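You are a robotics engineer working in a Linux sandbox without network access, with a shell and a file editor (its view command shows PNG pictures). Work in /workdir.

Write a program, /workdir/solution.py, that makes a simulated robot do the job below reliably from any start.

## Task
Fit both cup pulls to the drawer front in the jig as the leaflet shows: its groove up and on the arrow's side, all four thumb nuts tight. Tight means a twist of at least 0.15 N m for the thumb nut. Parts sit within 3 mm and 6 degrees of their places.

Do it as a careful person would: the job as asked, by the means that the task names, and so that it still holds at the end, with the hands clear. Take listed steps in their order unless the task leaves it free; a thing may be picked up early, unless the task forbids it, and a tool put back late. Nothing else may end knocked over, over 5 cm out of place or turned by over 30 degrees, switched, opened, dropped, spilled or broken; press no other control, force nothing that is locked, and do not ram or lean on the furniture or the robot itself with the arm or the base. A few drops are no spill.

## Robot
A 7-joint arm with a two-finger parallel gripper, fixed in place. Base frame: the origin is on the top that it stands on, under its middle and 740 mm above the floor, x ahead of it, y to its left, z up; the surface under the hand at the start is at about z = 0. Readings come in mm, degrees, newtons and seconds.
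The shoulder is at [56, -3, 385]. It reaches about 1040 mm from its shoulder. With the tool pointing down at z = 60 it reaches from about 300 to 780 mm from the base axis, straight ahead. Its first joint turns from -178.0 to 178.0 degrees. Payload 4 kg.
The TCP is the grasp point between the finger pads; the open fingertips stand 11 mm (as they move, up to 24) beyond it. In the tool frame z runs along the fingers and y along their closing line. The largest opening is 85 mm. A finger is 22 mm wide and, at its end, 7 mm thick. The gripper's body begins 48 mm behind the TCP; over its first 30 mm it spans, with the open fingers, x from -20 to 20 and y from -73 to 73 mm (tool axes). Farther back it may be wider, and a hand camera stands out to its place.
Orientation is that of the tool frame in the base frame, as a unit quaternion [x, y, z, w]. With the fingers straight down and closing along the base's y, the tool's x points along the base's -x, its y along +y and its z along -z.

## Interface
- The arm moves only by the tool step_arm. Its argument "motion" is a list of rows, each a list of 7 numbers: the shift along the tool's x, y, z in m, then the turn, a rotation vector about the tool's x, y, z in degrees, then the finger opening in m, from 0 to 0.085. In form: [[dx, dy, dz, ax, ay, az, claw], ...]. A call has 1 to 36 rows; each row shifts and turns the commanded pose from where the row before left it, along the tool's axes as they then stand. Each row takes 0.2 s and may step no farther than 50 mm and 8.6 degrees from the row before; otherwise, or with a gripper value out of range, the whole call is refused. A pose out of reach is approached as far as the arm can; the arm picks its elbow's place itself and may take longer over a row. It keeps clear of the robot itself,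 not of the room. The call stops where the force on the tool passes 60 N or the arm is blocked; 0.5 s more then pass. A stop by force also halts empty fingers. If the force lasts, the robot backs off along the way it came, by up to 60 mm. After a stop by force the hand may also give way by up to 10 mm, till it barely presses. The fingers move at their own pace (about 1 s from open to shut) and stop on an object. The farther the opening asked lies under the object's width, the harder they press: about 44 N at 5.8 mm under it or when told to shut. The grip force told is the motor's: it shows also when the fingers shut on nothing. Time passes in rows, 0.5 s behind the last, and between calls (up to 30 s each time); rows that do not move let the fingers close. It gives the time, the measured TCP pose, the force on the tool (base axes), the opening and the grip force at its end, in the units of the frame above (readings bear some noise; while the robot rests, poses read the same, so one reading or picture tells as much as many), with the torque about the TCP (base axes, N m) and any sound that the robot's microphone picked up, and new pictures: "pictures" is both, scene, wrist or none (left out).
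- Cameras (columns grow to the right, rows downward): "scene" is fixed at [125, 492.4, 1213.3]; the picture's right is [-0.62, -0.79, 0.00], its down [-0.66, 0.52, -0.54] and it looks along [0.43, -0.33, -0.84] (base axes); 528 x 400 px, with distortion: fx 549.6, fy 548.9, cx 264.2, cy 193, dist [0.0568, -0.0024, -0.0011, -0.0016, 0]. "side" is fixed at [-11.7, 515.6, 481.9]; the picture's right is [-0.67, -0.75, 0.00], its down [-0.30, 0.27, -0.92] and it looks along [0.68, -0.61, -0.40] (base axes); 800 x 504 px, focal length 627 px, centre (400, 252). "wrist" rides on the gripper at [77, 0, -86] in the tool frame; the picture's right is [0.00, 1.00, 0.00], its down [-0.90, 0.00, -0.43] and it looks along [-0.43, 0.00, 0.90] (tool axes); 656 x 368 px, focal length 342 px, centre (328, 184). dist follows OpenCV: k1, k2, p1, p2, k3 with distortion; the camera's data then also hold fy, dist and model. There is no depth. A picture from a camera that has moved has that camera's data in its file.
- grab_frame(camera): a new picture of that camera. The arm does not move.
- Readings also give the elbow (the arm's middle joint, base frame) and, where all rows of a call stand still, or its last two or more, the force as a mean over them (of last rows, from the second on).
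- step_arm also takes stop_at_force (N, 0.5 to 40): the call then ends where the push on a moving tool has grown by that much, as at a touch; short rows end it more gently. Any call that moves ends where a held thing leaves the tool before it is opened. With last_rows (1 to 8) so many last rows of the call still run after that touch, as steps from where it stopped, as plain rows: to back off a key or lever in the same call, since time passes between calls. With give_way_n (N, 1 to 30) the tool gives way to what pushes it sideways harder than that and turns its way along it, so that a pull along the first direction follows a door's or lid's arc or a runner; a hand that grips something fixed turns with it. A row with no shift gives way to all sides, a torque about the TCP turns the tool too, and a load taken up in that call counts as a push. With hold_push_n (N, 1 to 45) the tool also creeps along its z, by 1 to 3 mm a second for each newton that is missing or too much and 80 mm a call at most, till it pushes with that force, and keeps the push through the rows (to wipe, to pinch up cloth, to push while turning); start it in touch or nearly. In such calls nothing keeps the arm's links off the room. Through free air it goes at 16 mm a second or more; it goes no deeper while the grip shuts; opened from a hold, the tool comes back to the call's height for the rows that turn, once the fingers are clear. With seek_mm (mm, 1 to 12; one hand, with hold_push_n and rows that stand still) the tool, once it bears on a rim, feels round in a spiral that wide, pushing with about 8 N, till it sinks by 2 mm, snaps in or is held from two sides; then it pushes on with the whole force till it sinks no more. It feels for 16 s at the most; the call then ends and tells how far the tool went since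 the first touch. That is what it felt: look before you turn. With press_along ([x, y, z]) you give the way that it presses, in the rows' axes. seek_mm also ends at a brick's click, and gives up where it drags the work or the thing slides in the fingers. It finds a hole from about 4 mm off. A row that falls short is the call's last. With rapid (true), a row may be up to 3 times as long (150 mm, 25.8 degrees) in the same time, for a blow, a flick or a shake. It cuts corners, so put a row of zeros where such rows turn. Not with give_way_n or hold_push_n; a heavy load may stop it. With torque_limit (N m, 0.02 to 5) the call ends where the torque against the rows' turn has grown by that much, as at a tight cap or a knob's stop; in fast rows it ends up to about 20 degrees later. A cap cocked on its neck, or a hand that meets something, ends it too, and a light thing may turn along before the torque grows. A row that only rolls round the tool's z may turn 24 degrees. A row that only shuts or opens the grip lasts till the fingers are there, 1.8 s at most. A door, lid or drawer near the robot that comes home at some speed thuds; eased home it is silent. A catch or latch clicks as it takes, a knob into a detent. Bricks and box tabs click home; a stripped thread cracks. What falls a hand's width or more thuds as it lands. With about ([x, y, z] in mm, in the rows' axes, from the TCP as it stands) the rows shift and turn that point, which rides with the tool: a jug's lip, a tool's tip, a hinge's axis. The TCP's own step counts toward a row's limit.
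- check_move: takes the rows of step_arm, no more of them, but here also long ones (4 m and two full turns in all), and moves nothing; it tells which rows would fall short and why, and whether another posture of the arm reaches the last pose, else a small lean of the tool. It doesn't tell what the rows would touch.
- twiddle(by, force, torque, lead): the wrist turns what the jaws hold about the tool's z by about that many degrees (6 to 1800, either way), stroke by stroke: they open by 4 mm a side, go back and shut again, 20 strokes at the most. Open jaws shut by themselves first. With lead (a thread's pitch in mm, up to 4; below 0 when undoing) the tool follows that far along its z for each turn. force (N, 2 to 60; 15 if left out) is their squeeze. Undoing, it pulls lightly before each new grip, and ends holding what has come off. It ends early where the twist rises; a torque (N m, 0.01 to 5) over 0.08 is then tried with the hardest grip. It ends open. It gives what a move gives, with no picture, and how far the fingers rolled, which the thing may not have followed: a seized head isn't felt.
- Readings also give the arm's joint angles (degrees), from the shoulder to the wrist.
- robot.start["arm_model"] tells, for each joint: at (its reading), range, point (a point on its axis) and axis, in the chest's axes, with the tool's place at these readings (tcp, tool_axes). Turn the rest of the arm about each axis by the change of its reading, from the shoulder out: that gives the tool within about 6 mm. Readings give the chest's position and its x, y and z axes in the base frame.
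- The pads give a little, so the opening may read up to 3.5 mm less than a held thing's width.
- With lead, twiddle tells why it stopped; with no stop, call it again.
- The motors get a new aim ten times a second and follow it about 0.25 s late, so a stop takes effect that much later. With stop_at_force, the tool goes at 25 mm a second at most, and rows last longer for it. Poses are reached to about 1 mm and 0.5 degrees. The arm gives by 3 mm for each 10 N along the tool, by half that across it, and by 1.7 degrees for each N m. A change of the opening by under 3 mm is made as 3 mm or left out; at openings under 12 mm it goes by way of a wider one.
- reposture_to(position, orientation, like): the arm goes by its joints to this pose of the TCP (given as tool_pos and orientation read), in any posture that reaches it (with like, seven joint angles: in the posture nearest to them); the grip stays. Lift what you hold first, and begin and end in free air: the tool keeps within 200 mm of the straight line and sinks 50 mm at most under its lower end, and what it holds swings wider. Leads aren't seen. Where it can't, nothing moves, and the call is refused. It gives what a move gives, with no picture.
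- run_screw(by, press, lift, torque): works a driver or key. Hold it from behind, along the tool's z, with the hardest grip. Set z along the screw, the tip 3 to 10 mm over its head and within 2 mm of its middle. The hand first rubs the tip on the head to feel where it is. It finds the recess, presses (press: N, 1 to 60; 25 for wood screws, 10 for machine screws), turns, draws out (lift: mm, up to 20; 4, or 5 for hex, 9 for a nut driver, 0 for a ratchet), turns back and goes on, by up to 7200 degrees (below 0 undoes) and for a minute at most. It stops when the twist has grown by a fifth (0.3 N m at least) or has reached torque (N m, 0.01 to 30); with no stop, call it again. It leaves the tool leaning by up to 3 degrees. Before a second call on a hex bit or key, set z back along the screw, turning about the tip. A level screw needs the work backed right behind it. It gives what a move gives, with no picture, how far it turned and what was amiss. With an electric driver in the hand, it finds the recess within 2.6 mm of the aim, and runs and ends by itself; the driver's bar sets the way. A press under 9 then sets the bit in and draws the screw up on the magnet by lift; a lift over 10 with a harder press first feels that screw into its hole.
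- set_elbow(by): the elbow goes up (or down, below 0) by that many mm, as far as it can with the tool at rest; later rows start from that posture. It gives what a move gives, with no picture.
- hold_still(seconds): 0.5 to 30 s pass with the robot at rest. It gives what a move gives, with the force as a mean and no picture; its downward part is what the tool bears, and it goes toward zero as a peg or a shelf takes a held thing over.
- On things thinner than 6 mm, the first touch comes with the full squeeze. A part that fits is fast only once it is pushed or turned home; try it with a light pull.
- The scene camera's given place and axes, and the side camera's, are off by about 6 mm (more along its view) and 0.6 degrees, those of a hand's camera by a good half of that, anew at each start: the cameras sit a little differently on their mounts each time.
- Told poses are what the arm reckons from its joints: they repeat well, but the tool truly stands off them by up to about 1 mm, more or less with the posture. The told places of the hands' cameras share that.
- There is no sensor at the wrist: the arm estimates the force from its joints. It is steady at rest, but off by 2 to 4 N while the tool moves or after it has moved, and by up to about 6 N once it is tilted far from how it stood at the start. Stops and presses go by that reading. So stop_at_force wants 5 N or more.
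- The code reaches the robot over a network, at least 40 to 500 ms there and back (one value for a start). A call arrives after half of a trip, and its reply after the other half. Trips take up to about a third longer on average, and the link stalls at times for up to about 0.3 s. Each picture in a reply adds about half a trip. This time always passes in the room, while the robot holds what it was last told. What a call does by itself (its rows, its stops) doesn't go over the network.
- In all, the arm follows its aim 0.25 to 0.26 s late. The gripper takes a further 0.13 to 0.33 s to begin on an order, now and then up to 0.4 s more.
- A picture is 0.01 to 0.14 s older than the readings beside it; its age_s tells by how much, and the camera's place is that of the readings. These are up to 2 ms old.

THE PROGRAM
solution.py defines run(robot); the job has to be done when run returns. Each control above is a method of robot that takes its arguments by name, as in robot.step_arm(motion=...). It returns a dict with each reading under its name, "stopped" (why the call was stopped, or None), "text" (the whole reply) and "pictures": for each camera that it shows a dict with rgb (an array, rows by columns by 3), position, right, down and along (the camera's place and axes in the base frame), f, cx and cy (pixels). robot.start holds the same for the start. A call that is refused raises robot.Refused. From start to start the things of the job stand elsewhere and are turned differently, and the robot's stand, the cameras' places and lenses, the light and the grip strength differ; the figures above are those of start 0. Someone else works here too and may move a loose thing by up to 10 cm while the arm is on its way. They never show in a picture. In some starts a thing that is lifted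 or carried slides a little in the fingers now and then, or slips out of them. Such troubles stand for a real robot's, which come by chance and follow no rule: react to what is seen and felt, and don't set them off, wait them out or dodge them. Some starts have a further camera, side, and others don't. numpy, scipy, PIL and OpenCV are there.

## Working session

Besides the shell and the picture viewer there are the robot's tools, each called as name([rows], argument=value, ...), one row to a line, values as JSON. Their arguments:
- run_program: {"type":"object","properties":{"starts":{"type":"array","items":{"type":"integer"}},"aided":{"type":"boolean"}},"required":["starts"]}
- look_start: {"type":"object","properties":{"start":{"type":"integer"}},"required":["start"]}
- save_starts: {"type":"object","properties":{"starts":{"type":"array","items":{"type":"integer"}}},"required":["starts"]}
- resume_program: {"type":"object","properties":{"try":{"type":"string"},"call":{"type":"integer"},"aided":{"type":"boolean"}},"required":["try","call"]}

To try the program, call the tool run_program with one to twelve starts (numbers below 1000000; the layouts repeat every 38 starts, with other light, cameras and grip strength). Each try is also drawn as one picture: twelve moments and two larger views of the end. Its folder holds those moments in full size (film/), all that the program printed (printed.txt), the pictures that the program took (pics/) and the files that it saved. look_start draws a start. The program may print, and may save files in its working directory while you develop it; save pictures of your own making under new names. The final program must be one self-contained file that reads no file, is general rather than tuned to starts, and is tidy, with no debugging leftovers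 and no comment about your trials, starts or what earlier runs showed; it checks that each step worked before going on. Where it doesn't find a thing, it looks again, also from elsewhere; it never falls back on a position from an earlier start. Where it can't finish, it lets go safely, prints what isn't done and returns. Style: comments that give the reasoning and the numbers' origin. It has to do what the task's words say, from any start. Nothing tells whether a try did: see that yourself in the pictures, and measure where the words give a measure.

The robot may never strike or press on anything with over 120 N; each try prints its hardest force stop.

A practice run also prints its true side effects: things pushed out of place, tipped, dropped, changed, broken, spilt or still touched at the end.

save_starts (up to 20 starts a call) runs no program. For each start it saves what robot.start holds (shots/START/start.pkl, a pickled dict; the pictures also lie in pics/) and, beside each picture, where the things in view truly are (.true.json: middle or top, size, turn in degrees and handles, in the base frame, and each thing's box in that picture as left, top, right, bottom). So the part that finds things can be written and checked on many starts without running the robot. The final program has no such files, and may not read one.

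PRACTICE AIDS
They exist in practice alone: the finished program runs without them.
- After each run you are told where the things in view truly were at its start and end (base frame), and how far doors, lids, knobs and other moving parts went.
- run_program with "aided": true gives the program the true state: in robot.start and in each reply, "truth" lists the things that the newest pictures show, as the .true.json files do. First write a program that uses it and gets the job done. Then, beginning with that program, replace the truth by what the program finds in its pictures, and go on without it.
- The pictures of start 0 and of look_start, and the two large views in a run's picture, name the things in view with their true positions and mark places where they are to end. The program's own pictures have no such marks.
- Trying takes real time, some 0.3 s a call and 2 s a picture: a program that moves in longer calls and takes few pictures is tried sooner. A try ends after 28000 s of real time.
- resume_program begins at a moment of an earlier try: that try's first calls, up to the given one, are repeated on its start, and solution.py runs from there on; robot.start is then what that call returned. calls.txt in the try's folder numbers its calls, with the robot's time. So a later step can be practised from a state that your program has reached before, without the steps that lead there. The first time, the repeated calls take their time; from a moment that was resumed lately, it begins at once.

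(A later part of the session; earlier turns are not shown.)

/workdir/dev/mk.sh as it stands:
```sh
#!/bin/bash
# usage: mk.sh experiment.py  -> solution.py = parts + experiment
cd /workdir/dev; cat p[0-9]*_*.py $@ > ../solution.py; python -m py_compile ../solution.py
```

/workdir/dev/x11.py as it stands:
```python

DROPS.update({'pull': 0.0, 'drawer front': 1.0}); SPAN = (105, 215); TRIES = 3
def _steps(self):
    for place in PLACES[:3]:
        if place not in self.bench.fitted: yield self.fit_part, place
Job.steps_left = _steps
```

```bash
cd /workdir/dev; cat p6_kinds.py
```

```text
# ------------------------------------------------------------------ the kinds of parts

# The tool's pose in the part's frame, the width between the pads, the opening to come with,
# how far back along the tool the way in begins, and how much this grip is disliked.
Grip = namedtuple("Grip", "pose width opening back cost")


def least_width(grip):
    """The pads give by up to 3.5 mm; a thin part must still be told from none."""
    return max(grip.width - 5, grip.width / 3)


def rolled(*pairs):
    return [(turn(x=first), turn(x=second)) for first, second in pairs]


class Kind:
    """What the job knows of a kind of part, besides its name, convex bodies, edges and grips.

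    distance: from how far it fits well into a picture
    least, agreement: how many of its edge samples must agree with a picture, and what share
    tilt_error: how far a fit may err in tilt
    slide: how far it may shift along and turn about the tool's axes between the flat pads
    home: its y and z in the jig; lead_in: how far above home it first meets its seat
    short: how far above home it is let go; press: how far past that the hand aims, to feel it
    entered: how far above its aim it may stay and still be let go
    play: how far it may be seen off home along, across, upward, in tilt and in yaw
    drops: turns at which it may be let go on the mat, each with the turn that it then keeps
    """
    agreement, short, press = 0.55, 0.0, 4.0
    slide = (2, 0.2, 2, 0.5, 3, 0.3)
    drops = rolled((0, 0))

    @property
    def points(self):
        return np.vstack(self.bodies)

    def aspects(self, pose):
        """The poses in which the part is the same to the hand."""
        return [pose]

    def lookalikes(self, pose):
        """The poses that one picture may not tell from this one."""
        return [pose]

    def has_colour(self, view, pose):
        """Whether seven tenths of what is seen within its outline have its colour."""
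        votes = colour_map(view, self.colour)
        net, total = (cover(view, v, self.bodies[:2], pose)[0] for v in (votes, np.abs(votes)))
        return net > 0.4 * total

    def fit(self, views, guesses, spread, reaches=FAR[1:]):
        """The pose that agrees best with the pictures, or None if none does well enough."""
        fits = [fit_pose(views, self.edges, guess, spread, reaches) for guess in guesses]
        for pose, share, count in sorted(fits, key=merit, reverse=True):
            if (share > self.agreement and count >= self.least * len(views)
                    and any(self.has_colour(view, pose) for view in views)):
                return pose
        return None

    def levelled(self, views, pose):
        """A part that seems level within the fit's error is taken to be so, and fitted anew."""
        if tilt_of(pose) > self.tilt_error:
            return pose
        return fit_pose(views, self.edges, flat(*pose[:3, 3], yaw_of(pose)), (1, 1, 1, 0, 0, 1))[0]


class Pull(Kind):
    name, bodies = "pull", [PLATE, CUP, *PULL_STUDS]
    edges, colour = map(staticmethod, (pull_edges, is_copper))
    # Its studs gleam on one side and are lost on the other, which costs a fifth of the samples.
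    distance, least, agreement, tilt_error = 235.0, 40, 0.48, 2.0
    home, lead_in, entered = (0.0, PLATE_Z), 3.0, 1.5
    # Its pocket leaves it 1 mm along and 0.5 mm across; on the rim it would tilt by 1.6 degrees.
    play = (2.0, 1.3, 1.8, 1.5, 1.2)
    # Loose it lies on its dome, on its back and studs, on its lip, or on its studs.
    rolls = (25, 48, 113, -90, -126)
    drops = rolled((25, 25), (48, 48), (0, 25), (-25, 25), (113, 113), (-90, -90), (-126, -126))

    def __init__(self):
        self.grips = []
        # By the plate's long edges, near the fingertips so that the palm clears the studs.
        for yaw, lean in itertools.product((0, 180), range(-35, 36, 5)):
            for along, inset, cost in ((0, 9, 0), (0, 16, 15), (-18, 16, 30), (18, 16, 30)):
                if (inset == 9 or abs(lean) <= 20) and (along == 0 or abs(lean) <= 10):
                    pose = hand(along, 0, -1.5, yaw, lean) @ shift(z=-inset)
                    self.grips.append(Grip(pose, 42, 56, 40, cost))
        # By both studs from outside, with the fingers' lowest corner a little over the plate.
        for yaw, lean, aside, (over, past, cost) in itertools.product(
                (-90, 90), range(-90, 91, 10), (0, -6, 6), ((3, 12, 40), (3, 4, 50), (12, 8, 55))):
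            sin, cos = abs(math.sin(math.radians(lean))), math.cos(math.radians(lean))
            height = over + (11 + abs(aside)) * sin + past * cos
            if height < STUD_LENGTH - 4:
                pose = hand(0, STUD_Y, height, yaw, lean) @ shift(aside, 0, past - tip_length(69))
                self.grips.append(Grip(pose, 69, 81, 35, cost + 2 * abs(aside)))
        # By one stud, from any side.  It may swing round that, so this is the last resort.
        for x, yaw, lean in itertools.product((-STUD_X, STUD_X), range(0, 360, 30),
                                              range(-90, 91, 15)):
            pose = hand(x, STUD_Y, 20, yaw, lean) @ shift(z=7 - tip_length(5))
            self.grips.append(Grip(pose, 2 * STUD_RADIUS, 17, 30, 150))
        # Across cup and plate from the open side, where the two are parallel.
        for flip, lean, (past, cost) in itertools.product((0, 180), range(-60, 61, 10),
                                                          ((12, 45), (6, 60))):
            pose = shift(0, 18, -12.5) @ turn(z=lean) @ turn(x=90) @ turn(z=flip)
            self.grips.append(Grip(pose @ shift(z=past - tip_length(25)), 25, 37, 30, cost))

    def find(self, view, level):
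        stances = [shift(z=level + REST_Z), shift(z=level + PLATE_Z),
                   *(resting(turn(x=roll), PULL, level + MAT_Z) for roll in self.rolls)]
        stances = [turn(z=yaw) @ pose for pose in stances for yaw in range(0, 360, 10)]
        return find_by_colour(view, self, stances, (4, 4, 4, 10, 5, 5))


class Front(Kind):
    name, bodies = "drawer front", [FRONT]
    edges, colour = map(staticmethod, (front_edges, is_blue))
    # Its long edges alone, which agree wherever it lies along them, are 0.6 of the samples.
    distance, least, agreement, tilt_error = 330.0, 50, 0.7, 1.5
    home, lead_in, entered = (STUD_Y - HOLE_Y, FRONT_Z), STUD_LENGTH, 3.0
    # It only comes that low with all four studs through it.
    play = (10.0, 10.0, 2.5, 2.5, 4.0)
    # No one grip turns it over; for that it is stood on its end and taken from the other side.
    drops = [*rolled((0, 0), (180, 180)), *((turn(y=pitch),) * 2 for pitch in (90, -90))]

    def __init__(self):
        self.grips = []
        for face, yaw in itertools.product((shift(), shift(z=-FRONT_THICK) @ turn(x=180)),
                                           (0, 180)):
            # Across its width, with the fingertips 1 mm short of the other face; in a tight
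            # spot less deep and less open.
            for along, lean, (over, opening, cost) in itertools.product(
                    (0, -20, 20), (0, -12, 12, -24, 24), ((4, 74, 0), (4, 66, 20), (11, 66, 50))):
                self.grips.append(Grip(face @ hand(along, 0, over, yaw, lean), FRONT_WIDTH,
                                       opening, 30, abs(along) + cost))
            # Leaning half of a quarter turn, with the camera away from it.
            pose = face @ hand(0, 0, -6.5, yaw, 45) @ shift(z=-tip_length(FRONT_WIDTH))
            self.grips.append(Grip(pose, FRONT_WIDTH, 74, 45, 60))

    def has_colour(self, view, pose):
        """The table and the jig are wood as well; its groove and holes are proof enough."""
        return True

    def find(self, view, level):
        """By its groove or, if it has tumbled, by its painted face."""
        stances = [resting(turn(z=yaw) @ turn(x=roll), FRONT, level + MAT_Z + 5)
                   for roll in (180, 140, -140) for yaw in range(0, 360, 6)]
        return (find_front(view, (level + 30, level + 75))
                or find_by_colour(view, self, stances, (5, 5, 6, 12, 2, 3)))


class Disc(Kind):
    """A round part.  It is taken across its rim: the hand leans off its axis, the fingertips
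    reach to a depth past the rim's middle, and the pads may stand aside of it.  Each depth has
    a cost, since a part that is nipped by the very tips tilts out of them."""
    distance, least, tilt_error = 190.0, 20, 6.0
    slide = (0.3, 0.1, 2, 0.2, 2, 0.2)

    def __init__(self):
        self.width, self.grips = round(np.ptp(self.points[:, 0])), []
        for lean, flip, aside, (depth, cost) in itertools.product(
                self.leans, (0, 180), (0, -4, 4, -7, 7), self.depths.items()):
            pose = (hand(0, 0, -self.rim / 2, -90, lean) @ turn(z=flip)
                    @ shift(aside, 0, depth - tip_length(self.width)))
            self.grips.append(Grip(pose, self.width, self.width + 9, depth + self.rim / 2 + 12,
                                   cost + 5 * abs(aside) + min(lean, 30)))

    def aspects(self, pose):
        """All round its axis, from where its x is level."""
        level = -math.degrees(math.atan2(pose[2, 0], pose[2, 1])) if tilt_of(pose) else 0.0
        return [pose @ turn(z=level + yaw) for yaw in range(0, 360, 15)]


class Washer(Disc):
    name, bodies, edges = "washer", [WASHER], WASHER_EDGES
    rim, depths, leans = WASHER_THICK, {4.0: 0, 2.7: 15, 1.4: 120}, (0, 10, 20, 30)
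    home, lead_in, entered = (STUD_Y, FRONT_Z + WASHER_THICK), STUD_Z - FRONT_Z, 8.0
    # The fingertips reach below it, so it falls the last bit, guided by the stud.
    short, press = 4.5, 0.0
    # Beside its stud it would be 11 mm off.
    play = (7.0, 7.0, 3.5, 15.0, 360.0)

    def has_colour(self, view, pose):
        colours = colours_at(view, carry(pose, circle(0, 0, 0, 6.0, ANY)[:, :3]))
        return np.sum(is_steel(colours) | view.glaring(colours)) > 0.7 * len(colours)

    def find(self, view, level):
        found = []
        for z in level + WASHER_THICK + np.array((RAIL_Z, MAT_Z - 4, FRONT_Z)):
            for spot in washer_spots(view, z):
                pose = self.fit([view], [flat(*spot, z)], (3, 3, 6, 0, 0, 0), NEAR[1:])
                if pose is not None and not any(view.in_line(pose, other) for other in found):
                    found.append(pose)
        return found


class Nut(Disc):
    name, bodies = "thumb nut", [NUT_HEAD, NUT_COLLAR]
    edges, colour = map(staticmethod, (nut_edges, is_brass))
    rim, depths, leans = 9.0, {5.5: 0, 2.5: 15, 0.5: 60}, (0, 10, 20, *range(30, 181, 15))
    home, lead_in = (STUD_Y, FRONT_Z + WASHER_THICK + NUT_THICK), STUD_Z - FRONT_Z - WASHER_THICK
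    # Its bore takes 7.5 mm of the stud before the thread begins.  Once 3 mm down it stays
    # there, for it might lift all with it.
    short, entered = lead_in - 7.5, 4.5
    play = (9.0, 9.0, 9.5, 10.0, 360.0)
    # It rights itself from up to 30 degrees, and keeps on its side from 72 to 116.
    drops = rolled((0, 0), (20, 0), (90, 90), (105, 90), (180, 180))

    def __init__(self):
        super().__init__()
        # On its side it can also be taken by its two faces.
        for flip, aside, (depth, cost) in itertools.product((0, 180), (0, -4, 4, -8, 8),
                                                            ((4, 70), (0, 80), (-3, 110))):
            pose = (shift(z=-NUT_THICK / 2) @ turn(x=90) @ turn(z=flip)
                    @ shift(aside, 0, depth - tip_length(NUT_THICK)))
            self.grips.append(Grip(pose, NUT_THICK, NUT_THICK + 9, depth + 22,
                                   cost + 5 * abs(aside)))

    def lookalikes(self, pose):
        """Its head is the same either way up, and the bore in the collar mimics a tilt."""
        head = pose @ shift(z=-self.rim / 2)
        return [stance @ turn(x=roll) @ shift(z=self.rim / 2)
                for stance in (head, shift(*head[:3, 3])) for roll in (0, 180)]

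    def find(self, view, level):
        tilts = [turn(), turn(x=180), *(turn(z=yaw) @ turn(x=roll) for roll in (45, 90, 135)
                                        for yaw in range(0, 360, 30))]
        stances = [resting(pose, self.points, level + floor)
                   for floor in (MAT_Z, FRONT_Z + WASHER_THICK) for pose in tilts]
        return find_by_colour(view, self, stances, (3, 3, 4, 12, 12, 0))


PULLS, FRONTS, WASHERS, NUTS = KINDS = Pull(), Front(), Washer(), Nut()


class Place(namedtuple("Place", "kind x")):
    """Where along the jig a part belongs."""

    def pose(self, jig):
        return jig @ shift(self.x, *self.kind.home)

    def __str__(self):
        return f"the {self.kind.name} at {self.x:+.0f} mm along the jig"


# In the leaflet's order.
PLACES = [*(Place(PULLS, x) for x in POCKETS), FRONT_PLACE := Place(FRONTS, 0.0),
          *(Place(WASHERS, x) for x in STUDS), *(Place(NUTS, x) for x in STUDS)]


class Room:
    """A height map of what stands on the table, in cells of 2 mm."""
    CORNER, CELL, SIZE = np.array((0.0, -600.0)), 2.0, 600

    def __init__(self, jig):
        self.jig = jig
        self.places = np.stack(np.meshgrid(*self.CORNER[:, None]
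                                           + self.CELL * np.arange(self.SIZE)), -1)
        # The leaflet stands 50 mm or more behind the mat, across from the arrow, and leans back.
        behind = (jig[:2, 3] - self.places) @ jig[:2, 1] + MAT[:, 1].min()
        self.height = np.float32(jig[2, 3] + np.clip(2 * (behind - 50), 0, 270))
        self.grown = {}
        self.add(jig, [MAT, JIG_BASE])
        for x in POCKETS:
            self.add(jig @ shift(x, 0, POCKET_Z), CRADLE)

    def cells(self, points):
        cells = np.round((points[..., :2] - self.CORNER) / self.CELL)
        return np.clip(cells, 0, self.SIZE - 1).astype(np.int32)

    def cover(self, where, top):
        self.height[where] = np.maximum(self.height[where], top)
        self.grown = {}

    def footprint(self, points):
        mask = np.zeros(self.height.shape, np.uint8)
        return cv2.fillConvexPoly(mask, cv2.convexHull(self.cells(points)), 1) > 0

    def add(self, pose, bodies):
        for body in bodies:
            points = carry(pose, body)
            self.cover(self.footprint(points), points[:, 2].max())

    def add_rails(self, views, part):
        """Takes all on the mat that is coloured in every view, but for the part, as a rail."""
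        top = self.jig[2, 3] + RAIL_Z
        where = self.footprint(carry(self.jig, MAT * (0.97, 0.93, 1)))
        points = np.column_stack([self.places[where], np.full(where.sum(), top)])
        rail = np.full(len(points), bool(views))
        for view in views:
            view.hide(part, 1)
            pixels = view.project(points)
            rail &= view.usable(pixels)
            columns, rows = np.round(pixels[rail]).astype(int).T
            rail[rail] = sum(hues(view.smooth[rows, columns])) > 0.35
        where[where] = rail
        self.cover(where, top)

    def gap(self, points, margin):
        """How far the points are above all that lies within the margin beside them."""
        if margin not in self.grown:
            size = 2 * round(margin / self.CELL) + 1
            disc = cv2.getStructuringElement(cv2.MORPH_ELLIPSE, (size, size))
            self.grown[margin] = cv2.dilate(self.height, disc)
        columns, rows = self.cells(points).T
        return np.min(points[:, 2] - self.grown[margin][rows, columns])

    def hidden(self, pose, eye):
        """The share of a ring of 9 mm round a spot that the eye can't see."""
        ring = circle(*pose[:3, 3], 9, ANY, 8)[:, :3]
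        sights = ring + np.linspace(0.04, 0.5, 40)[:, None, None] * (eye - ring)
        columns, rows = np.moveaxis(self.cells(sights), -1, 0)
        return np.mean((sights[..., 2] < self.height[rows, columns]).any(0))

    def strain(self, part, grip, margins=()):
        """What it costs to have the hand at a part with this grip; infinite if it can't be.
        Each margin that the hand doesn't keep adds to it."""
        tool = part @ grip.pose
        if lean_of(tool) > 50 or not reachable(tool):
            return math.inf
        way_in = [tool @ shift(z=-grip.back * share) for share in (0, 0.3, 0.6, 1)]
        if not reachable(way_in[-1]) or not reachable(raised(tool, 70)):
            return math.inf
        points = np.vstack([carry(tool, hand_points(grip.width)),
                            *(carry(pose, hand_points(grip.opening)) for pose in way_in)])
        # A touch of about 1 mm is within what the map can tell, and the way in is guarded.
        if self.gap(points, 0) < -1.5:
            return math.inf
        tight = 5 * (self.gap(points, 2) < -0.7) + sum(self.gap(points, m) < -1 for m in margins)
        return lean_of(tool) + 0.15 * abs(roll_of(tool)) + 12 * tight

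    def spare_poses(self, kind):
        """Poses on the free strip of the mat in which a part may be let go, each with the pose
        that it then takes."""
        floor, points = self.jig[2, 3] + MAT_Z, filled(kind.points, 8)
        for x, yaw, (let_go, lying) in itertools.product((-110, 0, 110), range(0, 360, 45),
                                                         kind.drops):
            spot = self.jig @ flat(x, 112, MAT_Z, yaw)
            if self.gap(carry(spot, carry(lying, points) * (1, 1, 0)), 20) > -5:
                yield (resting(spot @ let_go, kind.points, floor + 3),
                       resting(spot @ lying, kind.points, floor))

    def best_end(self, grip, ends):
        """Of poses that each have a cost, the cheapest to be at with a grip, and its full cost."""
        return min(((cost + self.strain(end, grip), end) for cost, end in ends),
                   key=lambda way: way[0], default=(math.inf, None))

    def best_way(self, kind, pose, ends):
        """The least strained way to take a part and bring it to one of the ends: the part's
        aspect, the grip and the end."""
        takes = [(grip.cost + lean, part, grip) for part in kind.aspects(pose)
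                 for grip in kind.grips if (lean := lean_of(part @ grip.pose)) <= 50]
        least, way, onward = math.inf, None, {}
        for floor, part, grip in sorted(takes, key=lambda take: take[0]):
            if floor >= least:
                break
            cost = grip.cost + self.strain(part, grip, (4, 8))
            if cost < least:
                if id(grip) not in onward:
                    onward[id(grip)] = self.best_end(grip, ends)
                rest, end = onward[id(grip)]
                if cost + rest < least:
                    least, way = cost + rest, (part, grip, end)
        return way

    def plan(self, kind, pose, home):
        """The first move of the shortest way home, and whether it is the last.  A part that
        lies askew or in a corner is laid on the mat in better stances, to be taken anew."""
        ends = [(0, end) for end in kind.aspects(home)]
        for regrips in range(4):
            if regrips:
                onward = [(grip.cost + self.best_end(grip, ends)[0], grip) for grip in kind.grips]
                onward = [(cost, grip) for cost, grip in onward if cost < math.inf]
                ends = [(min((cost + self.strain(lying, grip) for cost, grip in onward),
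                             default=math.inf) + apart(let_go, lying)[1], let_go)
                        for let_go, lying in self.spare_poses(kind)]
                ends = [(cost, end) for cost, end in ends if cost < math.inf]
            if way := self.best_way(kind, pose, ends):
                return *way, not regrips
        return None
```

```bash
cd /workdir/dev; cat p7_bench.py
```

```text
# ------------------------------------------------------------------ looking and getting about

# A part in the hand: its kind, the grip, and the tool's pose in its frame.
Held = namedtuple("Held", "kind grip tool")

# Spots in the jig's frame for the camera to sweep: along the mat, then round about it.
ALONG_MAT = [(x, 20, MAT_Z) for x in (265, 90, -90, -265)]
ROUND_ABOUT = [(x, y, MAT_Z) for y, xs in ((-110, (-350, -180, 0, 180, 350)),
                                           (130, (350, 180, 0, -180, -350))) for x in xs]


class Bench:
    """Knows where the kit's things are, keeps that up to date and takes the hand round them."""

    def __init__(self, robot):
        self.arm = Arm(robot)
        self.mount, self.balance = NOMINAL_MOUNT, np.ones(3)
        self.jig, self.held, self.rests = None, None, []
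        self.loose = {kind: [] for kind in KINDS}
        self.fitted = {}
        self.misses = []       # where a part was sought or reached for in vain

    def room(self, without=None):
        room = Room(self.jig)
        for rest in self.rests:
            room.add(rest, CRADLE)
        for kind, pose in [*((place.kind, pose) for place, pose in self.fitted.items()),
                           *((kind, pose) for kind in KINDS for pose in self.loose[kind])]:
            if pose is not without:
                room.add(pose, kind.bodies)
        return room

    def move(self, *goals, **options):
        """A move through free air, which nothing should stop."""
        if not self.arm.move(*goals, **options):
            raise Setback(f"a move fell short ({self.arm.reply['stopped'] or 'out of reach'})")

    def look(self, *goals, **options):
        """A picture at the end of a move, once the arm has come to rest."""
        self.move(*goals, still=2, pictures="wrist", **options)
        self.arm.rest(0.5)
        return View(self.arm.reply, self.mount, self.balance)

    def go(self, goal, claw=None):
        """Goes to a pose, no higher than clears all that is known, and looks from there."""
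        arm, room = self.arm, self.room()
        # An elbow that has swung far out stays there, and the last joint then runs out of range.
        if abs(arm.reply["joint angles"][2]) > 45:
            arm.straighten()
        way = way_between(arm.aim, goal)
        points, clear = np.vstack([hand_points(round(arm.width)), hand_points(OPEN)]), 25
        if self.held:
            load = carry(inverse(self.held.tool), filled(self.held.kind.points, 6))
            points, clear = np.vstack([hand_points(self.held.grip.width), load]), 14
        least = np.array([pose[2, 3] + clear - room.gap(carry(pose, points), 14) for pose in way])
        least[[0, -1]] = np.maximum(least[[0, -1]], (arm.aim[2, 3], goal[2, 3]))
        # It climbs and sinks by 45 degrees at most, since the arm cuts sharper corners.
        along = np.cumsum([0, *map(beside_by, way, way[1:])])
        heights = np.max(least - np.abs(along - along[:, None]), 1)
        heights = np.maximum(heights, min(arm.aim[2, 3], goal[2, 3]))
        way = [raised(pose, z - pose[2, 3]) for pose, z in zip(way, heights)]
        if heights[0] > arm.aim[2, 3] + 1:
            self.move(way[0], step=25)
        return self.look(*way[1:], way[-1], goal, claw=claw, step=32)

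    def viewpoints(self, pose, distance, asides):
        """Tool poses within reach that look at a spot, each with a cost: the hand should be
        upright, at that distance, and as far aside as first asked."""
        for further, lean, (rank, aside) in itertools.product((0, 30, 70, 130), range(-30, 56, 5),
                                                              enumerate(asides)):
            far, tool = distance + further, hand(0, 0, 0, bearing_of(pose), lean)
            # A little above the picture's middle, which keeps the spot clear of the fingers.
            spot = carry(tool @ self.mount, (aside * far, -0.1 * far, far))
            tool = shift(*pose[:3, 3] - spot) @ tool
            if reachable(tool):
                yield abs(lean) + further + 20 * rank, tool

    def look_from(self, viewpoints):
        room = self.room()
        for _, tool in sorted(viewpoints, key=lambda viewpoint: viewpoint[0]):
            if room.gap(carry(tool, hand_points(OPEN)), 14) > 26:
                return self.go(tool, OPEN)
        return None

    def look_at(self, pose, distance):
        return self.look_from(self.viewpoints(pose, distance, [0]))

    def look_closely(self, part, distance, earlier):
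        """Looks at a part past all that may hide it, and 36 degrees off the earlier views."""
        room, viewpoints = self.room(without=part), []
        for cost, tool in self.viewpoints(part, distance, (-0.35, 0.35, 0)):
            eye = (tool @ self.mount)[:3, 3]
            for view in earlier:
                parallax = np.linalg.norm(eye - view.camera[:3, 3]) / distance
                cost += 2 * max(36 - math.degrees(parallax), 0)
            viewpoints.append((cost + 150 * max(room.hidden(part, eye) - 0.25, 0), tool))
        return self.look_from(viewpoints)

    def overlook(self):
        """Pictures from high above the leaflet: over the middle of the arm's reach, then round
        about it."""
        self.arm.straighten()
        for x, y in ((0, 0), (80, 130), (80, -130), (-70, -200), (-70, 200), (180, 0)):
            yield self.look(shift(x, y) @ ABOVE, claw=OPEN)

    def find_jig(self):
        for view in self.overlook():
            self.jig = find_jig(view)
            if self.jig is not None:
                return view
        raise Setback("the jig isn't to be seen")

    def shift_jig(self, old, new):
        """The jig stands loose.  If it is seen to have shifted by more than a fit may err, all
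        that is in it has gone along."""
        if beside_by(new, old) > 1.5 or apart(new, old)[1] > 0.7:
            change = flat(*new[:2, 3], 0, yaw_of(new)) @ inverse(flat(*old[:2, 3], 0, yaw_of(old)))
            self.jig = change @ self.jig
            self.fitted = {place: change @ pose for place, pose in self.fitted.items()}

    def follow_jig(self):
        """Looks whether the jig is still in its place, and else seeks it from above."""
        front = self.fitted.get(FRONT_PLACE)
        old, edges = (self.jig, JIG_EDGES) if front is None else (front, front_edges)

        def guesses():
            yield old
            for view in self.overlook():
                for pose in [find_jig(view)] if front is None else find_front(view, [FRONT_Z]):
                    if pose is not None:
                        yield (shift(*(pose - old)[:2, 3]) @ old
                               @ turn(z=wrap(yaw_of(pose) - yaw_of(old), 180)))

        for guess in guesses():
            views = [view for x in (-100, 100) if (view := self.look_at(guess @ shift(x), 230))]
            for view, (place, pose) in itertools.product(views, self.fitted.items()):
                if front is None or isinstance(place.kind, Disc):
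                    view.hide(carry(guess @ inverse(old) @ pose, place.kind.points), 1)
            new, share, _ = fit_pose(views, edges, guess, (4, 4, 0, 0, 0, 1.5), FAR)
            if share > 0.55:
                return self.shift_jig(old, new)

    def calibrate(self, first):
        """The camera sits some mm off its told place, more than the parts' play.  Its true
        mount and the jig's pose are fitted together to the jig's blocks, seen from seven poses."""
        x, y, z = self.jig[:3, 3]
        tools = [hand(x, y, z + 200), *(hand(x, y, z + 150, yaw) for yaw in (-90, 0, 90)),
                 *(hand(x + by, y, z + 125, lean=35) for by in (-75, 75))]
        replies = []
        for tool in filter(reachable, tools):
            self.look(tool)
            replies.append(self.arm.reply)
        views = [first, *(View(reply, margin=8) for reply in replies)]

        def mount(values):
            return frame(values[:3]) @ NOMINAL_MOUNT @ frame(turn=values[3:6])

        def jig(values):
            return self.jig @ frame(values[6:9], values[9:])

        def placer(view):
            return lambda values: inverse(view.tool @ mount(values)) @ jig(values)

        values, support = fit([(view, JIG_EDGES, placer(view)) for view in views],
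                              (3, 3, 5, 0.5, 0.5, 0.5, 4, 4, 6, 0.03, 0.03, 1), (18, 14, *FAR))
        in_sight, agree = np.sum(support, 0)
        if agree < 0.6 * in_sight or len(views) < 5:
            raise Setback("the pictures of the jig don't agree")
        self.mount, self.jig = mount(values), jig(values)
        # The mat beside the jig is grey, which gives the white balance.
        beside_jig = carry(self.jig, box([side * x for side in (-1, 1) for x in range(170, 200, 5)],
                                         range(-30, 31, 5), (MAT_Z,)))
        grey = np.median(np.vstack([colours_at(view, beside_jig) for view in views]), 0)
        self.balance = grey.mean() / grey
        side = arrow_side([View(reply, self.mount, self.balance) for reply in replies], self.jig)
        if not side:
            raise Setback("the jig's arrow isn't to be seen")
        self.jig = self.jig @ turn(z=90 - 90 * side)

    def scan(self, kind, view):
        """Brings the list of a kind's loose parts up to date with a picture."""
        if view is None:
            return []
        for place, pose in self.fitted.items():
            if place.kind is kind:
                view.hide(carry(pose, kind.points))
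        found = list(filter(in_front, kind.find(view, self.jig[2, 3])))
        self.loose[kind] = found + [pose for pose in self.loose[kind] if not view.shows(pose)
                                    and all(beside_by(pose, other) > 15 for other in found)]
        if kind is PULLS:
            # The jig's own cradles look the same, only higher.
            known = [*self.rests, *(self.jig @ shift(x) for x in (*POCKETS, 0))]
            self.rests += [rest for rest in find_rests(view, self.jig[2, 3] + REST_Z)
                           if all(beside_by(rest, other) > 70 for other in known)]
        return found

    def survey(self):
        self.calibrate(self.find_jig())
        for spot in ALONG_MAT:
            view = self.look_at(self.jig @ shift(*spot), 310)
            for kind in KINDS:
                self.scan(kind, view)

    def hints(self, kind, near):
        """Where loose parts may lie: where they were last seen, the near and level ones on the
        mat first, and then wherever one turns up as the camera sweeps the table."""
        def bother(pose):
            at = (inverse(self.jig) @ pose)[:3, 3]
            off_mat = np.any((at < MAT.min(0))[:2] | (at > MAT.max(0))[:2])
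            return beside_by(pose, near) * (1 + tilt_of(pose) / 90
                                            + 5 * (off_mat + self.misses_at(pose)))

        tried = []
        for spot in (None, *ALONG_MAT, *ROUND_ABOUT):
            if spot:
                self.scan(kind, self.look_at(self.jig @ shift(*spot), 270))
            while untried := [pose for pose in self.loose[kind]
                              if all(beside_by(pose, other) > 8 for other in tried)]:
                tried.append(min(untried, key=bother))
                yield tried[-1]

    def measure(self, kind, hint):
        """The pose of the loose part near a hint, and the two views that it was fitted to.  If
        a pair of views doesn't show it, a further one is taken from elsewhere."""
        # The front stands on its end only as it was set down, and is hardly seen from above.
        if kind is FRONTS and abs(hint[2, 0]) > 0.99 and not self.misses_at(hint):
            return hint, []
        views, guesses = [], [hint, raised(hint, -5)]
        for farther in np.array((1.0, 1.0, 1.2, 0.9)) + 0.07 * self.misses_at(hint):
            view = self.look_closely(hint, farther * kind.distance, views)
            if view is None:
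                break
            views.append(view)
            near = [pose for pose in self.scan(kind, view) if beside_by(pose, hint) < 40]
            if near:
                # One view tells the line of sight well, but hardly the height.
                hint = min(near, key=lambda pose: beside_by(pose, hint))
                guesses += [view.along_sight(hint, rise) for rise in (0, -6, 6, -12, 12)]
            likely = [pose for guess in guesses for pose in kind.lookalikes(guess)]
            for other in views[-2::-1]:
                pose = kind.fit([other, view], likely, (3, 3, 4, 5, 5, 3))
                if pose is not None:
                    self.forget(kind, pose)
                    self.loose[kind].append(pose)
                    return pose, [other, view]
        self.forget(kind, hint)
        self.misses.append(hint)
        return None, views

    def misses_at(self, pose):
        return sum(beside_by(pose, miss) < 6 for miss in self.misses)

    def forget(self, kind, pose):
        self.loose[kind] = [other for other in self.loose[kind] if beside_by(other, pose) > 12]

    def sits(self, place, pose, views):
        """Whether a part is at its place.  A pull's play is so small that it is compared with
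        the jig's blocks in the same pictures."""
        jig = self.jig
        if place.kind is PULLS and beside_by(pose, place.pose(jig)) < 8:
            for view in views:
                view.hide(carry(pose, PULL), 1)
            seen, share, _ = fit_pose(views, JIG_EDGES, jig, (2, 2, 1, 0.2, 0.2, 0.5), FAR)
            if share > 0.55:
                self.shift_jig(jig, seen)
                jig = seen
        off = inverse(place.pose(jig)) @ pose
        misses = (abs(off[0, 3]), abs(off[1, 3]), off[2, 3], tilt_of(off), abs(yaw_of(off)))
        return off[2, 3] > -5 and all(np.less(misses, place.kind.play))

    def doubt(self, place):
        """Has a fitted part measured anew."""
        if place in self.fitted:
            self.loose[place.kind].append(self.fitted.pop(place))
```

```bash
cd /workdir/dev; cat p8_job.py
```

```text
# ------------------------------------------------------------------ the job

TRIES = 6         # at each step
MOVES = 5         # of a part in one try: a nut that lies upside down needs three
TOUCH = 6.0       # N; the arm's estimate of the force is off by up to 4 N
TWIST = 0.3       # N m; twice the least that the task asks for
SQUEEZE = 40.0    # N; about the hardest grip, for the pads hold only 0.01 N m for each newton
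# A weak hand slides round a nut at 0.2 N m without telling.  The nut is then as tight as that
# hand can make it, and must still be felt to resist this much.
PROOF = 0.16

# Points that cover a disc of 3.5 mm evenly (a sunflower's pattern), to be run through in twos.
STROKES = np.array([(1.2 + 0.1 * k) * np.array((math.sin(2.4 * k), math.cos(2.4 * k)))
                    for k in range(24)]).reshape(-1, 2, 2)


class Job:
    def __init__(self, robot):
        self.bench = Bench(robot)
        self.arm = self.bench.arm
        self.tight, self.tried_again = set(), set()

    # -------------------------------------------------------------- taking a part

    def reach_for(self, kind, pose, tool, grip):
        """Brings the open fingers round a part; gives how far the tool stands off its aim."""
        bench, arm = self.bench, self.arm
        before = tool @ shift(z=-grip.back)
        view = bench.go(before, grip.opening)
        # A last look from close by, since it may have been moved while the arm was on its way.
        # If it has been measured there anew after such a miss, it is only hard to see from here.
        seen, share, _ = fit_pose([view], kind.edges, pose, (2, 2, 0, 0, 0, 2), FAR[1:],
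                                  shift(*pose[:3, 3]))
        if share > 0.5 and beside_by(seen, pose) < 3:
            tool = shift(*(seen - pose)[:3, 3]) @ tool
        elif not bench.misses_at(pose):
            bench.misses.append(pose)
            raise Setback(f"the {kind.name} isn't seen where it was")
        arm.move(tool @ shift(z=2 - grip.back), tool, step=5, still=1, stop_at_force=TOUCH)
        off = (inverse(tool) @ arm.pose)[:3, 3]
        if off[2] < -2:
            bench.move(before, step=8)
            raise Setback(f"the fingers met something on their way to the {kind.name}")
        return off

    def take(self, kind, pose, part, grip):
        bench, arm = self.bench, self.arm
        off = self.reach_for(kind, pose, part @ grip.pose, grip)
        if not least_width(grip) < arm.grip(0) < grip.width + 2:
            arm.grip(grip.opening)
            bench.move(arm.pose @ shift(z=-grip.back), step=8)
            bench.misses.append(pose)
            raise Setback(f"the fingers didn't close on the {kind.name} as meant")
        bench.forget(kind, pose)
        # The fingers have centred it between them.
        bench.held = Held(kind, grip, grip.pose @ shift(off[0], 0, off[2]))
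        bench.move(raised(arm.aim, 12), step=4)

    def has_slipped_out(self):
        return self.arm.width < least_width(self.bench.held.grip)

    def check_hold(self, view=None):
        """Makes sure of the held part and, with a picture, measures how it lies in the hand.
        Between flat pads it can only slide along them and turn about the closing line."""
        bench, held, kind = self.bench, self.bench.held, self.bench.held.kind
        if self.has_slipped_out():
            raise Setback(f"the {kind.name} has slipped out of the fingers")
        if view:
            meant = view.tool @ inverse(held.tool)
            axes = shift(*(meant - view.tool)[:3, 3]) @ view.tool
            unslid, *slid = (fit_pose([view], kind.edges, raised(meant, -by), kind.slide, FAR, axes)
                             for by in (0, 4, 8, 12))
            best = max(slid, key=merit)
            pose, share, count = best if merit(best) > 1.2 * merit(unslid) else unslid
            if share > 0.5 and count >= kind.least and view.tells_apart(pose, meant, kind.points):
                bench.held = held._replace(tool=inverse(pose) @ view.tool)
            view.hide(carry(view.tool @ inverse(bench.held.tool), kind.points))

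    # -------------------------------------------------------------- putting it down

    def let_go(self):
        """Opens the fingers and draws them back the way they came."""
        bench, held = self.bench, self.bench.held
        bench.loose[held.kind].append(self.arm.pose @ inverse(held.tool))
        self.arm.grip(held.grip.opening)
        bench.held = None
        bench.move(self.arm.pose @ shift(z=-held.grip.back), step=8)

    def lower(self, spot):
        """Brings the held part down on the mat."""
        bench = self.bench
        self.check_hold(bench.go(raised(spot @ bench.held.tool, 16)))
        self.arm.move(raised(spot @ bench.held.tool, -6), step=3, stop_at_force=TOUCH)

    def seat_of(self, place, views):
        """Where a part's home is, from what it is to go on.  That was measured before; a fit
        from right above it is finer, if the held part doesn't hide too much."""
        bench, kind = self.bench, place.kind
        z = place.pose(bench.jig)[2, 3]
        if kind is PULLS:
            jig, share, _ = fit_pose(views, JIG_EDGES, bench.jig, (2, 2, 0.5, 0, 0, 0.2), FAR)
            return place.pose(jig if share > 0.6 else bench.jig)
        if kind is FRONTS:
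            studs = np.vstack([carry(bench.fitted[Place(PULLS, x)],
                                     box((STUD_X, -STUD_X), (STUD_Y,), (0,))) for x in POCKETS])
            along = np.array(STUDS) @ studs
            yaw = math.degrees(math.atan2(along[1], along[0]))
            return flat(*studs.mean(0)[:2], z, yaw) @ shift(y=-HOLE_Y)
        if kind is WASHERS:
            hole = carry(bench.fitted[FRONT_PLACE], (place.x, HOLE_Y, 0))
            mark, edges = flat(*hole[:2], bench.jig[2, 3] + STUD_Z), stud_edges
        else:
            # Against its washer the stud hardly shows, but the washer is centred within 0.5 mm.
            washer = bench.fitted[Place(WASHERS, place.x)]
            mark, edges = flat(*washer[:2, 3], z - NUT_THICK), WASHER_EDGES
            for view in views:
                view.hide(carry(mark, STUD_OVER_WASHER), 2)
        seen, share, count = fit_pose(views, edges, mark, (2, 2, 0.5, 0, 0, 0), FAR[1:])
        return flat(*(seen if share > 0.55 and count > 24 else mark)[:2, 3], z)

    def rub(self, tool):
        """Rubs the held part about on what it has caught on, 3 mm (about 6 N) into the arm's
        give; tells whether it has sunk.  The strokes are short and each is checked, since
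        the jig slides at about that force, and would be dragged along once the part is in."""
        arm = self.arm
        caught = arm.pose[2, 3]
        pressed = raised(tool, caught - 3 - tool[2, 3])
        for strokes in STROKES:
            arm.move(*(shift(x, y) @ pressed for x, y in strokes), step=1.5)
            self.check_hold()
            if arm.pose[2, 3] < caught - 1.3:
                return True
        return False

    def push_home(self, kind, tool):
        """Lowers the held part till it is in, or has caught for good; tells which."""
        arm = self.arm
        while True:
            arm.move(raised(tool, -kind.press), step=2, stop_at_force=TOUCH)
            self.check_hold()
            if arm.pose[2, 3] - tool[2, 3] < kind.entered:
                return True
            if not self.rub(tool):
                # A pull's pocket is so shallow that it may have been in all along.
                return kind is PULLS and arm.pose[2, 3] - tool[2, 3] < kind.lead_in
            # Its seat has now guided it to the right place.
            tool = shift(*(arm.pose - tool)[:2, 3]) @ tool

    def insert(self, place, end):
        bench, arm, kind = self.bench, self.arm, place.kind
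        caught = kind.lead_in - kind.short
        for _ in range(3):
            # High enough for the camera to see the seat past the part, and from two sides.
            views = []
            for aside in (60, 0):
                views.append(bench.go(raised(end @ bench.held.tool, caught + 25) @ shift(y=aside)))
                self.check_hold(views[-1])
            seat = raised(self.seat_of(place, views), kind.short)
            end = min(kind.aspects(seat), key=lambda aspect: apart(aspect, end)[1])
            tool = end @ bench.held.tool
            if not arm.settle(raised(tool, caught + 4)):
                raise Setback(f"the way to {place} is barred")
            if self.push_home(kind, tool):
                return
            bench.move(raised(arm.pose, 10), step=4)
        raise Setback(f"{place} doesn't go in")

    def next_move(self, place):
        """The nearest loose part that can be brought on towards a place, and how; None once a
        part is seen to sit there."""
        bench, kind = self.bench, place.kind
        home = place.pose(bench.jig)
        for hint in itertools.islice(bench.hints(kind, home), 16):
            found, views = bench.measure(kind, hint)
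            if found is None:
                # While its colour shows at the place, no second part may be brought there.
                if (kind is not FRONTS and beside_by(hint, home) < 8
                        and all(kind.has_colour(view, home) for view in views)):
                    bench.loose[kind].append(hint)
                    raise Setback(f"{place} can't be made out")
                continue
            pose = kind.levelled(views, found)
            if bench.sits(place, found, views):
                bench.forget(kind, found)
                bench.fitted[place] = pose
                return None
            room = bench.room(without=found)
            room.add_rails(views, carry(pose, kind.points))
            if way := room.plan(kind, pose, raised(home, kind.short)):
                return pose, *way
            bench.misses.append(pose)
        raise Setback(f"no loose {kind.name} can be found and taken")

    def fit_part(self, place):
        for _ in range(MOVES):
            move = self.next_move(place)
            if move is None:
                return
            pose, part, grip, end, last = move
            self.take(place.kind, pose, part, grip)
            if last:
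                self.insert(place, end)
            else:
                self.lower(end)
            self.let_go()
        raise Setback(f"{place} doesn't come to sit right")

    # -------------------------------------------------------------- tightening

    def twist(self, place):
        """Turns a nut on its stud until it resists; tells whether that was with twist enough."""
        bench, arm = self.bench, self.arm
        nut, grip = bench.fitted[place], NUTS.grips[0]
        # A stroke rolls the hand by 150 degrees.  It begins half of that off the middle of the
        # last joint's range, or else the elbow swings far out and drags the work about.
        start = hand(*carry(nut, grip.pose[:3, 3]), bearing_of(nut) + 75)
        self.reach_for(NUTS, nut, start, grip)
        start = arm.aim
        # As far as the thread has to go, and two turns to spare.
        left = 720 + 360 * max(nut[2, 3] - place.pose(bench.jig)[2, 3], 0) / PITCH
        while True:
            torque = TWIST if left > 30 else PROOF
            reply = arm.use("twiddle", by=float(np.clip(left, 150, 900)), lead=PITCH,
                            torque=torque, force=SQUEEZE)
            left -= max(reply["fingers rolled"], 100)
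            # It ends up to 300 degrees on, so the way back is told by its middle.
            gone = 150 + wrap(rotvec(inverse(start) @ arm.pose)[2] - 150)
            above = raised(start, arm.pose[2, 3] - start[2, 3] + grip.back)
            bench.move(raised(arm.pose, grip.back), above @ turn(z=gone / 2), above, step=8)
            resists = "torque asked" in (reply["stopped"] or "")
            if resists or torque == PROOF:
                return resists
            bench.move(raised(above, -grip.back), step=5, still=1, claw=grip.opening)

    def tighten(self, place):
        """A nut is tight if it resists and is down on its washer; higher up it would be jammed."""
        bench = self.bench
        resists = self.twist(place)
        bench.doubt(place)
        self.fit_part(place)
        if not resists or bench.fitted[place][2, 3] > place.pose(bench.jig)[2, 3] + 2.5:
            raise Setback(f"{place} hasn't come tight")
        self.tight.add(place)

    # -------------------------------------------------------------- the whole

    def free_hand(self):
        """A part still held is laid on the mat; one that is lost is sought where it fell."""
        bench, held = self.bench, self.bench.held
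        if held and self.has_slipped_out():
            bench.loose[held.kind].append(flat(*self.arm.pose[:2, 3], bench.jig[2, 3] + REST_Z))
            bench.held = None
        elif held:
            room = bench.room()
            ends = [(3 * tilt_of(lying) + apart(end, lying)[1], end)
                    for end, lying in room.spare_poses(held.kind)]
            cost, end = room.best_end(held.grip, ends)
            if cost == math.inf:
                raise Setback(f"there is no room to lay the {held.kind.name} down")
            self.lower(end)
            self.let_go()
            # A front that didn't go on may have met a pull that is askew, or upset it.
            if held.kind is FRONTS:
                for x in POCKETS:
                    bench.doubt(Place(PULLS, x))

    def steps_left(self):
        """In the leaflet's order.  The later nuts draw the parts together, which may ease the
        earlier ones, so all are tried once more."""
        for place in PLACES:
            if place not in self.bench.fitted:
                yield self.fit_part, place
            if place.kind is NUTS and place not in self.tight:
                yield self.tighten, place
        for place in PLACES[-len(STUDS):]:
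            if place not in self.tried_again:
                yield self.try_again, place

    def try_again(self, place):
        self.tight.discard(place)
        self.tried_again.add(place)

    def survey(self):
        for _ in range(TRIES):
            try:
                return self.bench.survey()
            except Setback as setback:
                print(f"Setback: {setback}.")
        raise Setback("the kit isn't to be made out")

    def work(self):
        self.survey()
        failures, upset = Counter(), False
        while step := next(self.steps_left(), None):
            action, place = step
            try:
                if upset:
                    self.free_hand()
                    self.bench.follow_jig()
                    upset = False
                else:
                    action(place)
            except Setback as setback:
                print(f"Setback: {setback}.")
                failures[step] += 1
                if failures[step] == TRIES:
                    raise Setback(f"{TRIES} tries have failed") from None
                upset = True


def run(robot):
    job = Job(robot)
    try:
        job.work()
        print("Done.")
    except Setback as trouble:
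        print(f"Stopped: {trouble}.")
        with contextlib.suppress(Setback):
            job.free_hand()
        left = Counter(place.kind.name for place in PLACES if place not in job.bench.fitted)
        print("Not done:", *(f"{count} x {name} to fit," for name, count in left.items()),
              f"{len(STUDS) - len(job.tight)} x thumb nut to tighten.")
    job.arm.grip(OPEN if job.bench.held else job.arm.claw)
    job.arm.rise()
```

```bash
cd /workdir/dev; sed -i 's/SPAN = (105, 215)/SPAN = (150, 195)/' x11.py; ./mk.sh x9.py x11.py xl.py; awk 'length>100{print FILENAME": "FNR}' p[0-9]*_*.py; cat lib.py | head -60; cat gv.py rp.py
```

```text
import glob,sys
_src=''.join(open(f).read() for f in sorted(glob.glob('/workdir/dev/p[0-9]*_*.py')))
exec(compile(_src,'parts','exec'))
from PIL import Image
def draw(view,items,scale=2,crop=None,gain=1.0,mask=True):
    im=np.clip(view.rgb*gain,0,255).astype(np.uint8)
    if mask: im=np.where(view.free[...,None]>0,im,im//2+np.uint8([0,0,50]))
    im=cv2.resize(np.ascontiguousarray(im),None,fx=scale,fy=scale,interpolation=cv2.INTER_CUBIC)
    for pose,model,*c in items:
        e=model((inverse(pose)@view.camera)[:3,3]) if callable(model) else model
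        for u,v in (view.project(carry(pose,e[:,:3]))+.5)*scale-.5:
            if abs(u)<9999 and abs(v)<9999: cv2.circle(im,(int(round(u*8)),int(round(v*8))),8,c[0] if c else (0,255,0),-1,shift=3)
    if crop: im=im[int(crop[1]*scale):int(crop[3]*scale),int(crop[0]*scale):int(crop[2]*scale)]
    return im
def tile(ims,cols,path):
    h=max(i.shape[0] for i in ims); w=max(i.shape[1] for i in ims)
    M=np.zeros((h*((len(ims)+cols-1)//cols),w*cols,3),np.uint8)
    for k,i in enumerate(ims): M[h*(k//cols):h*(k//cols)+i.shape[0],w*(k%cols):w*(k%cols)+i.shape[1]]=i
    Image.fromarray(M).save('/workdir/v/'+path)
np.set_printoptions(precision=2,suppress=True,linewidth=160)
"""collect the calibrated views of a run: dict call -> reply, plus mount/balance/jig"""
from rp import *
import lib
from lib import View
def get(run):
    import os
    p=f'/workdir/runs/{run}/cal.pkl'
    if not os.path.exists(p):
        out={}
        def hook(G,R):
            f=G['Bench'].calibrate
            def g(s,*a):
                f(s,*a); out.update(mount=s.mount,balance=s.balance,jig=s.jig); raise End()
            G['Bench'].calibrate=g
        play(run,hook=hook,quiet=True); pickle.dump(out,open(p,'wb'))
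    C=pickle.load(open(p,'rb')); L=load(run)
    return (lambda i: View(dec(L[i][2]),C['mount'],C['balance'])),C['jig'],L
"""offline replay: python rp.py RUN [new] [v]   (RUN like 017_start1)"""
import sys,pickle,glob,traceback,numpy as np,cv2
from PIL import Image
np.set_printoptions(precision=1,suppress=True,linewidth=170)
def load(run):
    f=open(f'/workdir/runs/{run}/log.pkl','rb'); L=[]
    while True:
        try: L.append(pickle.load(f))
        except Exception: break
    return L
def dec(r):
    r=dict(r)
    if r.get('pictures'): r['pictures']={c:{**p,'rgb':cv2.imdecode(p['rgb'],1)} for c,p in r['pictures'].items()}
    return r
class End(BaseException): pass
class Fake:
    class Refused(Exception): pass
    def __init__(s,run,verbose=False):
        s.L=load(run); s.i=0; s.start=dec(s.L[0][2]); s.last=s.start; s.verbose=verbose; s.warned=False
    def __getattr__(s,name):
        def call(**kw):
            s.i+=1
            if s.i>=len(s.L): print('log ends'); raise End()
            n,k,r=s.L[s.i]
            if n!=name or k.get('pictures')!=kw.get('pictures'): print('diverged at',s.i,n,name); raise End()
            if 'refused' in r: raise s.Refused(r['refused'])
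            s.last=dec(r)
            if s.verbose and (r.get('stopped') or name=='twiddle' or s.verbose>1): print('   #%d'%s.i,name,{a:b for a,b in k.items() if a not in('motion','pictures','press_along')},np.array(r['tool_pos']),'w',r['grip_width'],'F',np.array(r['contact_force']),r.get('fingers rolled',''),(r['stopped'] or '').replace('the force on the tool changed by as much as was asked','touch').split('; the comm')[0][:110])
            return s.last
        return call
def source(run,new):
    old=open(f'/workdir/runs/{run}/solution.py').read().split('\nimport pickle as _pickle')[0]
    if not new: return old
    extra=old[old.index('\nimport random as _random'):] if '\nimport random as _random' in old else ''
    return ''.join(open(f).read() for f in sorted(glob.glob('/workdir/dev/p[0-9]*_*.py')))+extra
def env(run,new):
    G={}; exec(compile(source(run,new),'sol','exec'),G); return G
def fmt(G,p,J=None):
    if p is None: return 'None'
    q=p if J is None else G['inverse'](J)@p
    e=G['Rotation'].from_matrix(q[:3,:3]).as_euler('ZYX',degrees=True)
    return '(%.1f %.1f %.1f|%.1f %.1f %.1f)'%(*q[:3,3],*e)
def trace(G,R):
    def wrap(cls,name,after):
        f=getattr(G[cls],name)
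        def g(self,*a,**k):
            pre=getattr(getattr(self,'bench',self),'held',None)
            out=f(self,*a,**k); after(self,a,out,pre); return out
        setattr(G[cls],name,g)
    F=lambda p,J=None: fmt(G,p,J)
    def truth(p,kind):
        T=[t for t in R.last.get('truth',[]) if kind.name.split()[-1] in t['name']]
        if not T or p is None: return ''
        t=min(T,key=lambda t:np.linalg.norm(np.array(t['centre'][:2])-p[:2,3])); return 'true %s y%s t%s'%(np.array(t['centre']),t.get('yaw'),t.get('tilt'))
    wrap('Bench','calibrate',lambda s,a,o,p:print('#%d jig'%R.i,F(s.jig),'mount',F(s.mount,G['NOMINAL_MOUNT']),s.balance))
    wrap('Bench','survey',lambda s,a,o,p:[print(' ',k.name,[np.round((G['inverse'](s.jig)@q)[:3,3]).astype(int).tolist() for q in v]) for k,v in s.loose.items()])
    wrap('Bench','measure',lambda s,a,o,p:print('#%d measure'%R.i,a[0].name,F(o[0]),truth(o[0],a[0])))
    if hasattr(G['Bench'],'sits'):
        wrap('Bench','sits',lambda s,a,o,p:G['beside_by'](a[1],a[0].pose(s.jig))>20 or print('#%d  sits'%R.i,o,F(a[1],a[0].pose(s.jig))))
        wrap('Room','plan',lambda s,a,o,p:(o and o[3]) or print('#%d  plan'%R.i,o and ('park',F(o[2],s.jig))))
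        wrap('Bench','follow_jig',lambda s,a,o,p:print('#%d jig'%R.i,F(s.jig)))
    wrap('Job','take',lambda s,a,o,p:print('#%d  took'%R.i,'lean %.0f roll %.0f'%(G['lean_of'](s.arm.pose),G['roll_of'](s.arm.pose)),'w',s.arm.width,'cost',a[3].cost,'off',F(s.bench.held.tool,a[3].pose)))
    wrap('Job','check_hold',lambda s,a,o,p:s.bench.held is p or print('#%d  SLID'%R.i,F(G['inverse'](s.bench.held.tool)@p.tool)))
    wrap('Job','seat_of',lambda s,a,o,p:print('#%d  seat'%R.i,F(o,a[0].pose(s.bench.jig))))
    wrap('Job','insert',lambda s,a,o,p:print('#%d  in'%R.i,F(s.arm.pose@G['inverse'](s.bench.held.tool),a[0].pose(s.bench.jig))))
def play(run,new=False,verbose=1,hook=None,quiet=False):
    G=env(run,new); R=Fake(run,0 if quiet else verbose)
    if not quiet: trace(G,R)
    if hook: hook(G,R)
    try: G['run'](R)
    except End: pass
    return G,R
if __name__=='__main__':
    play(sys.argv[1],'new' in sys.argv,2 if 'v' in sys.argv else 1)
```

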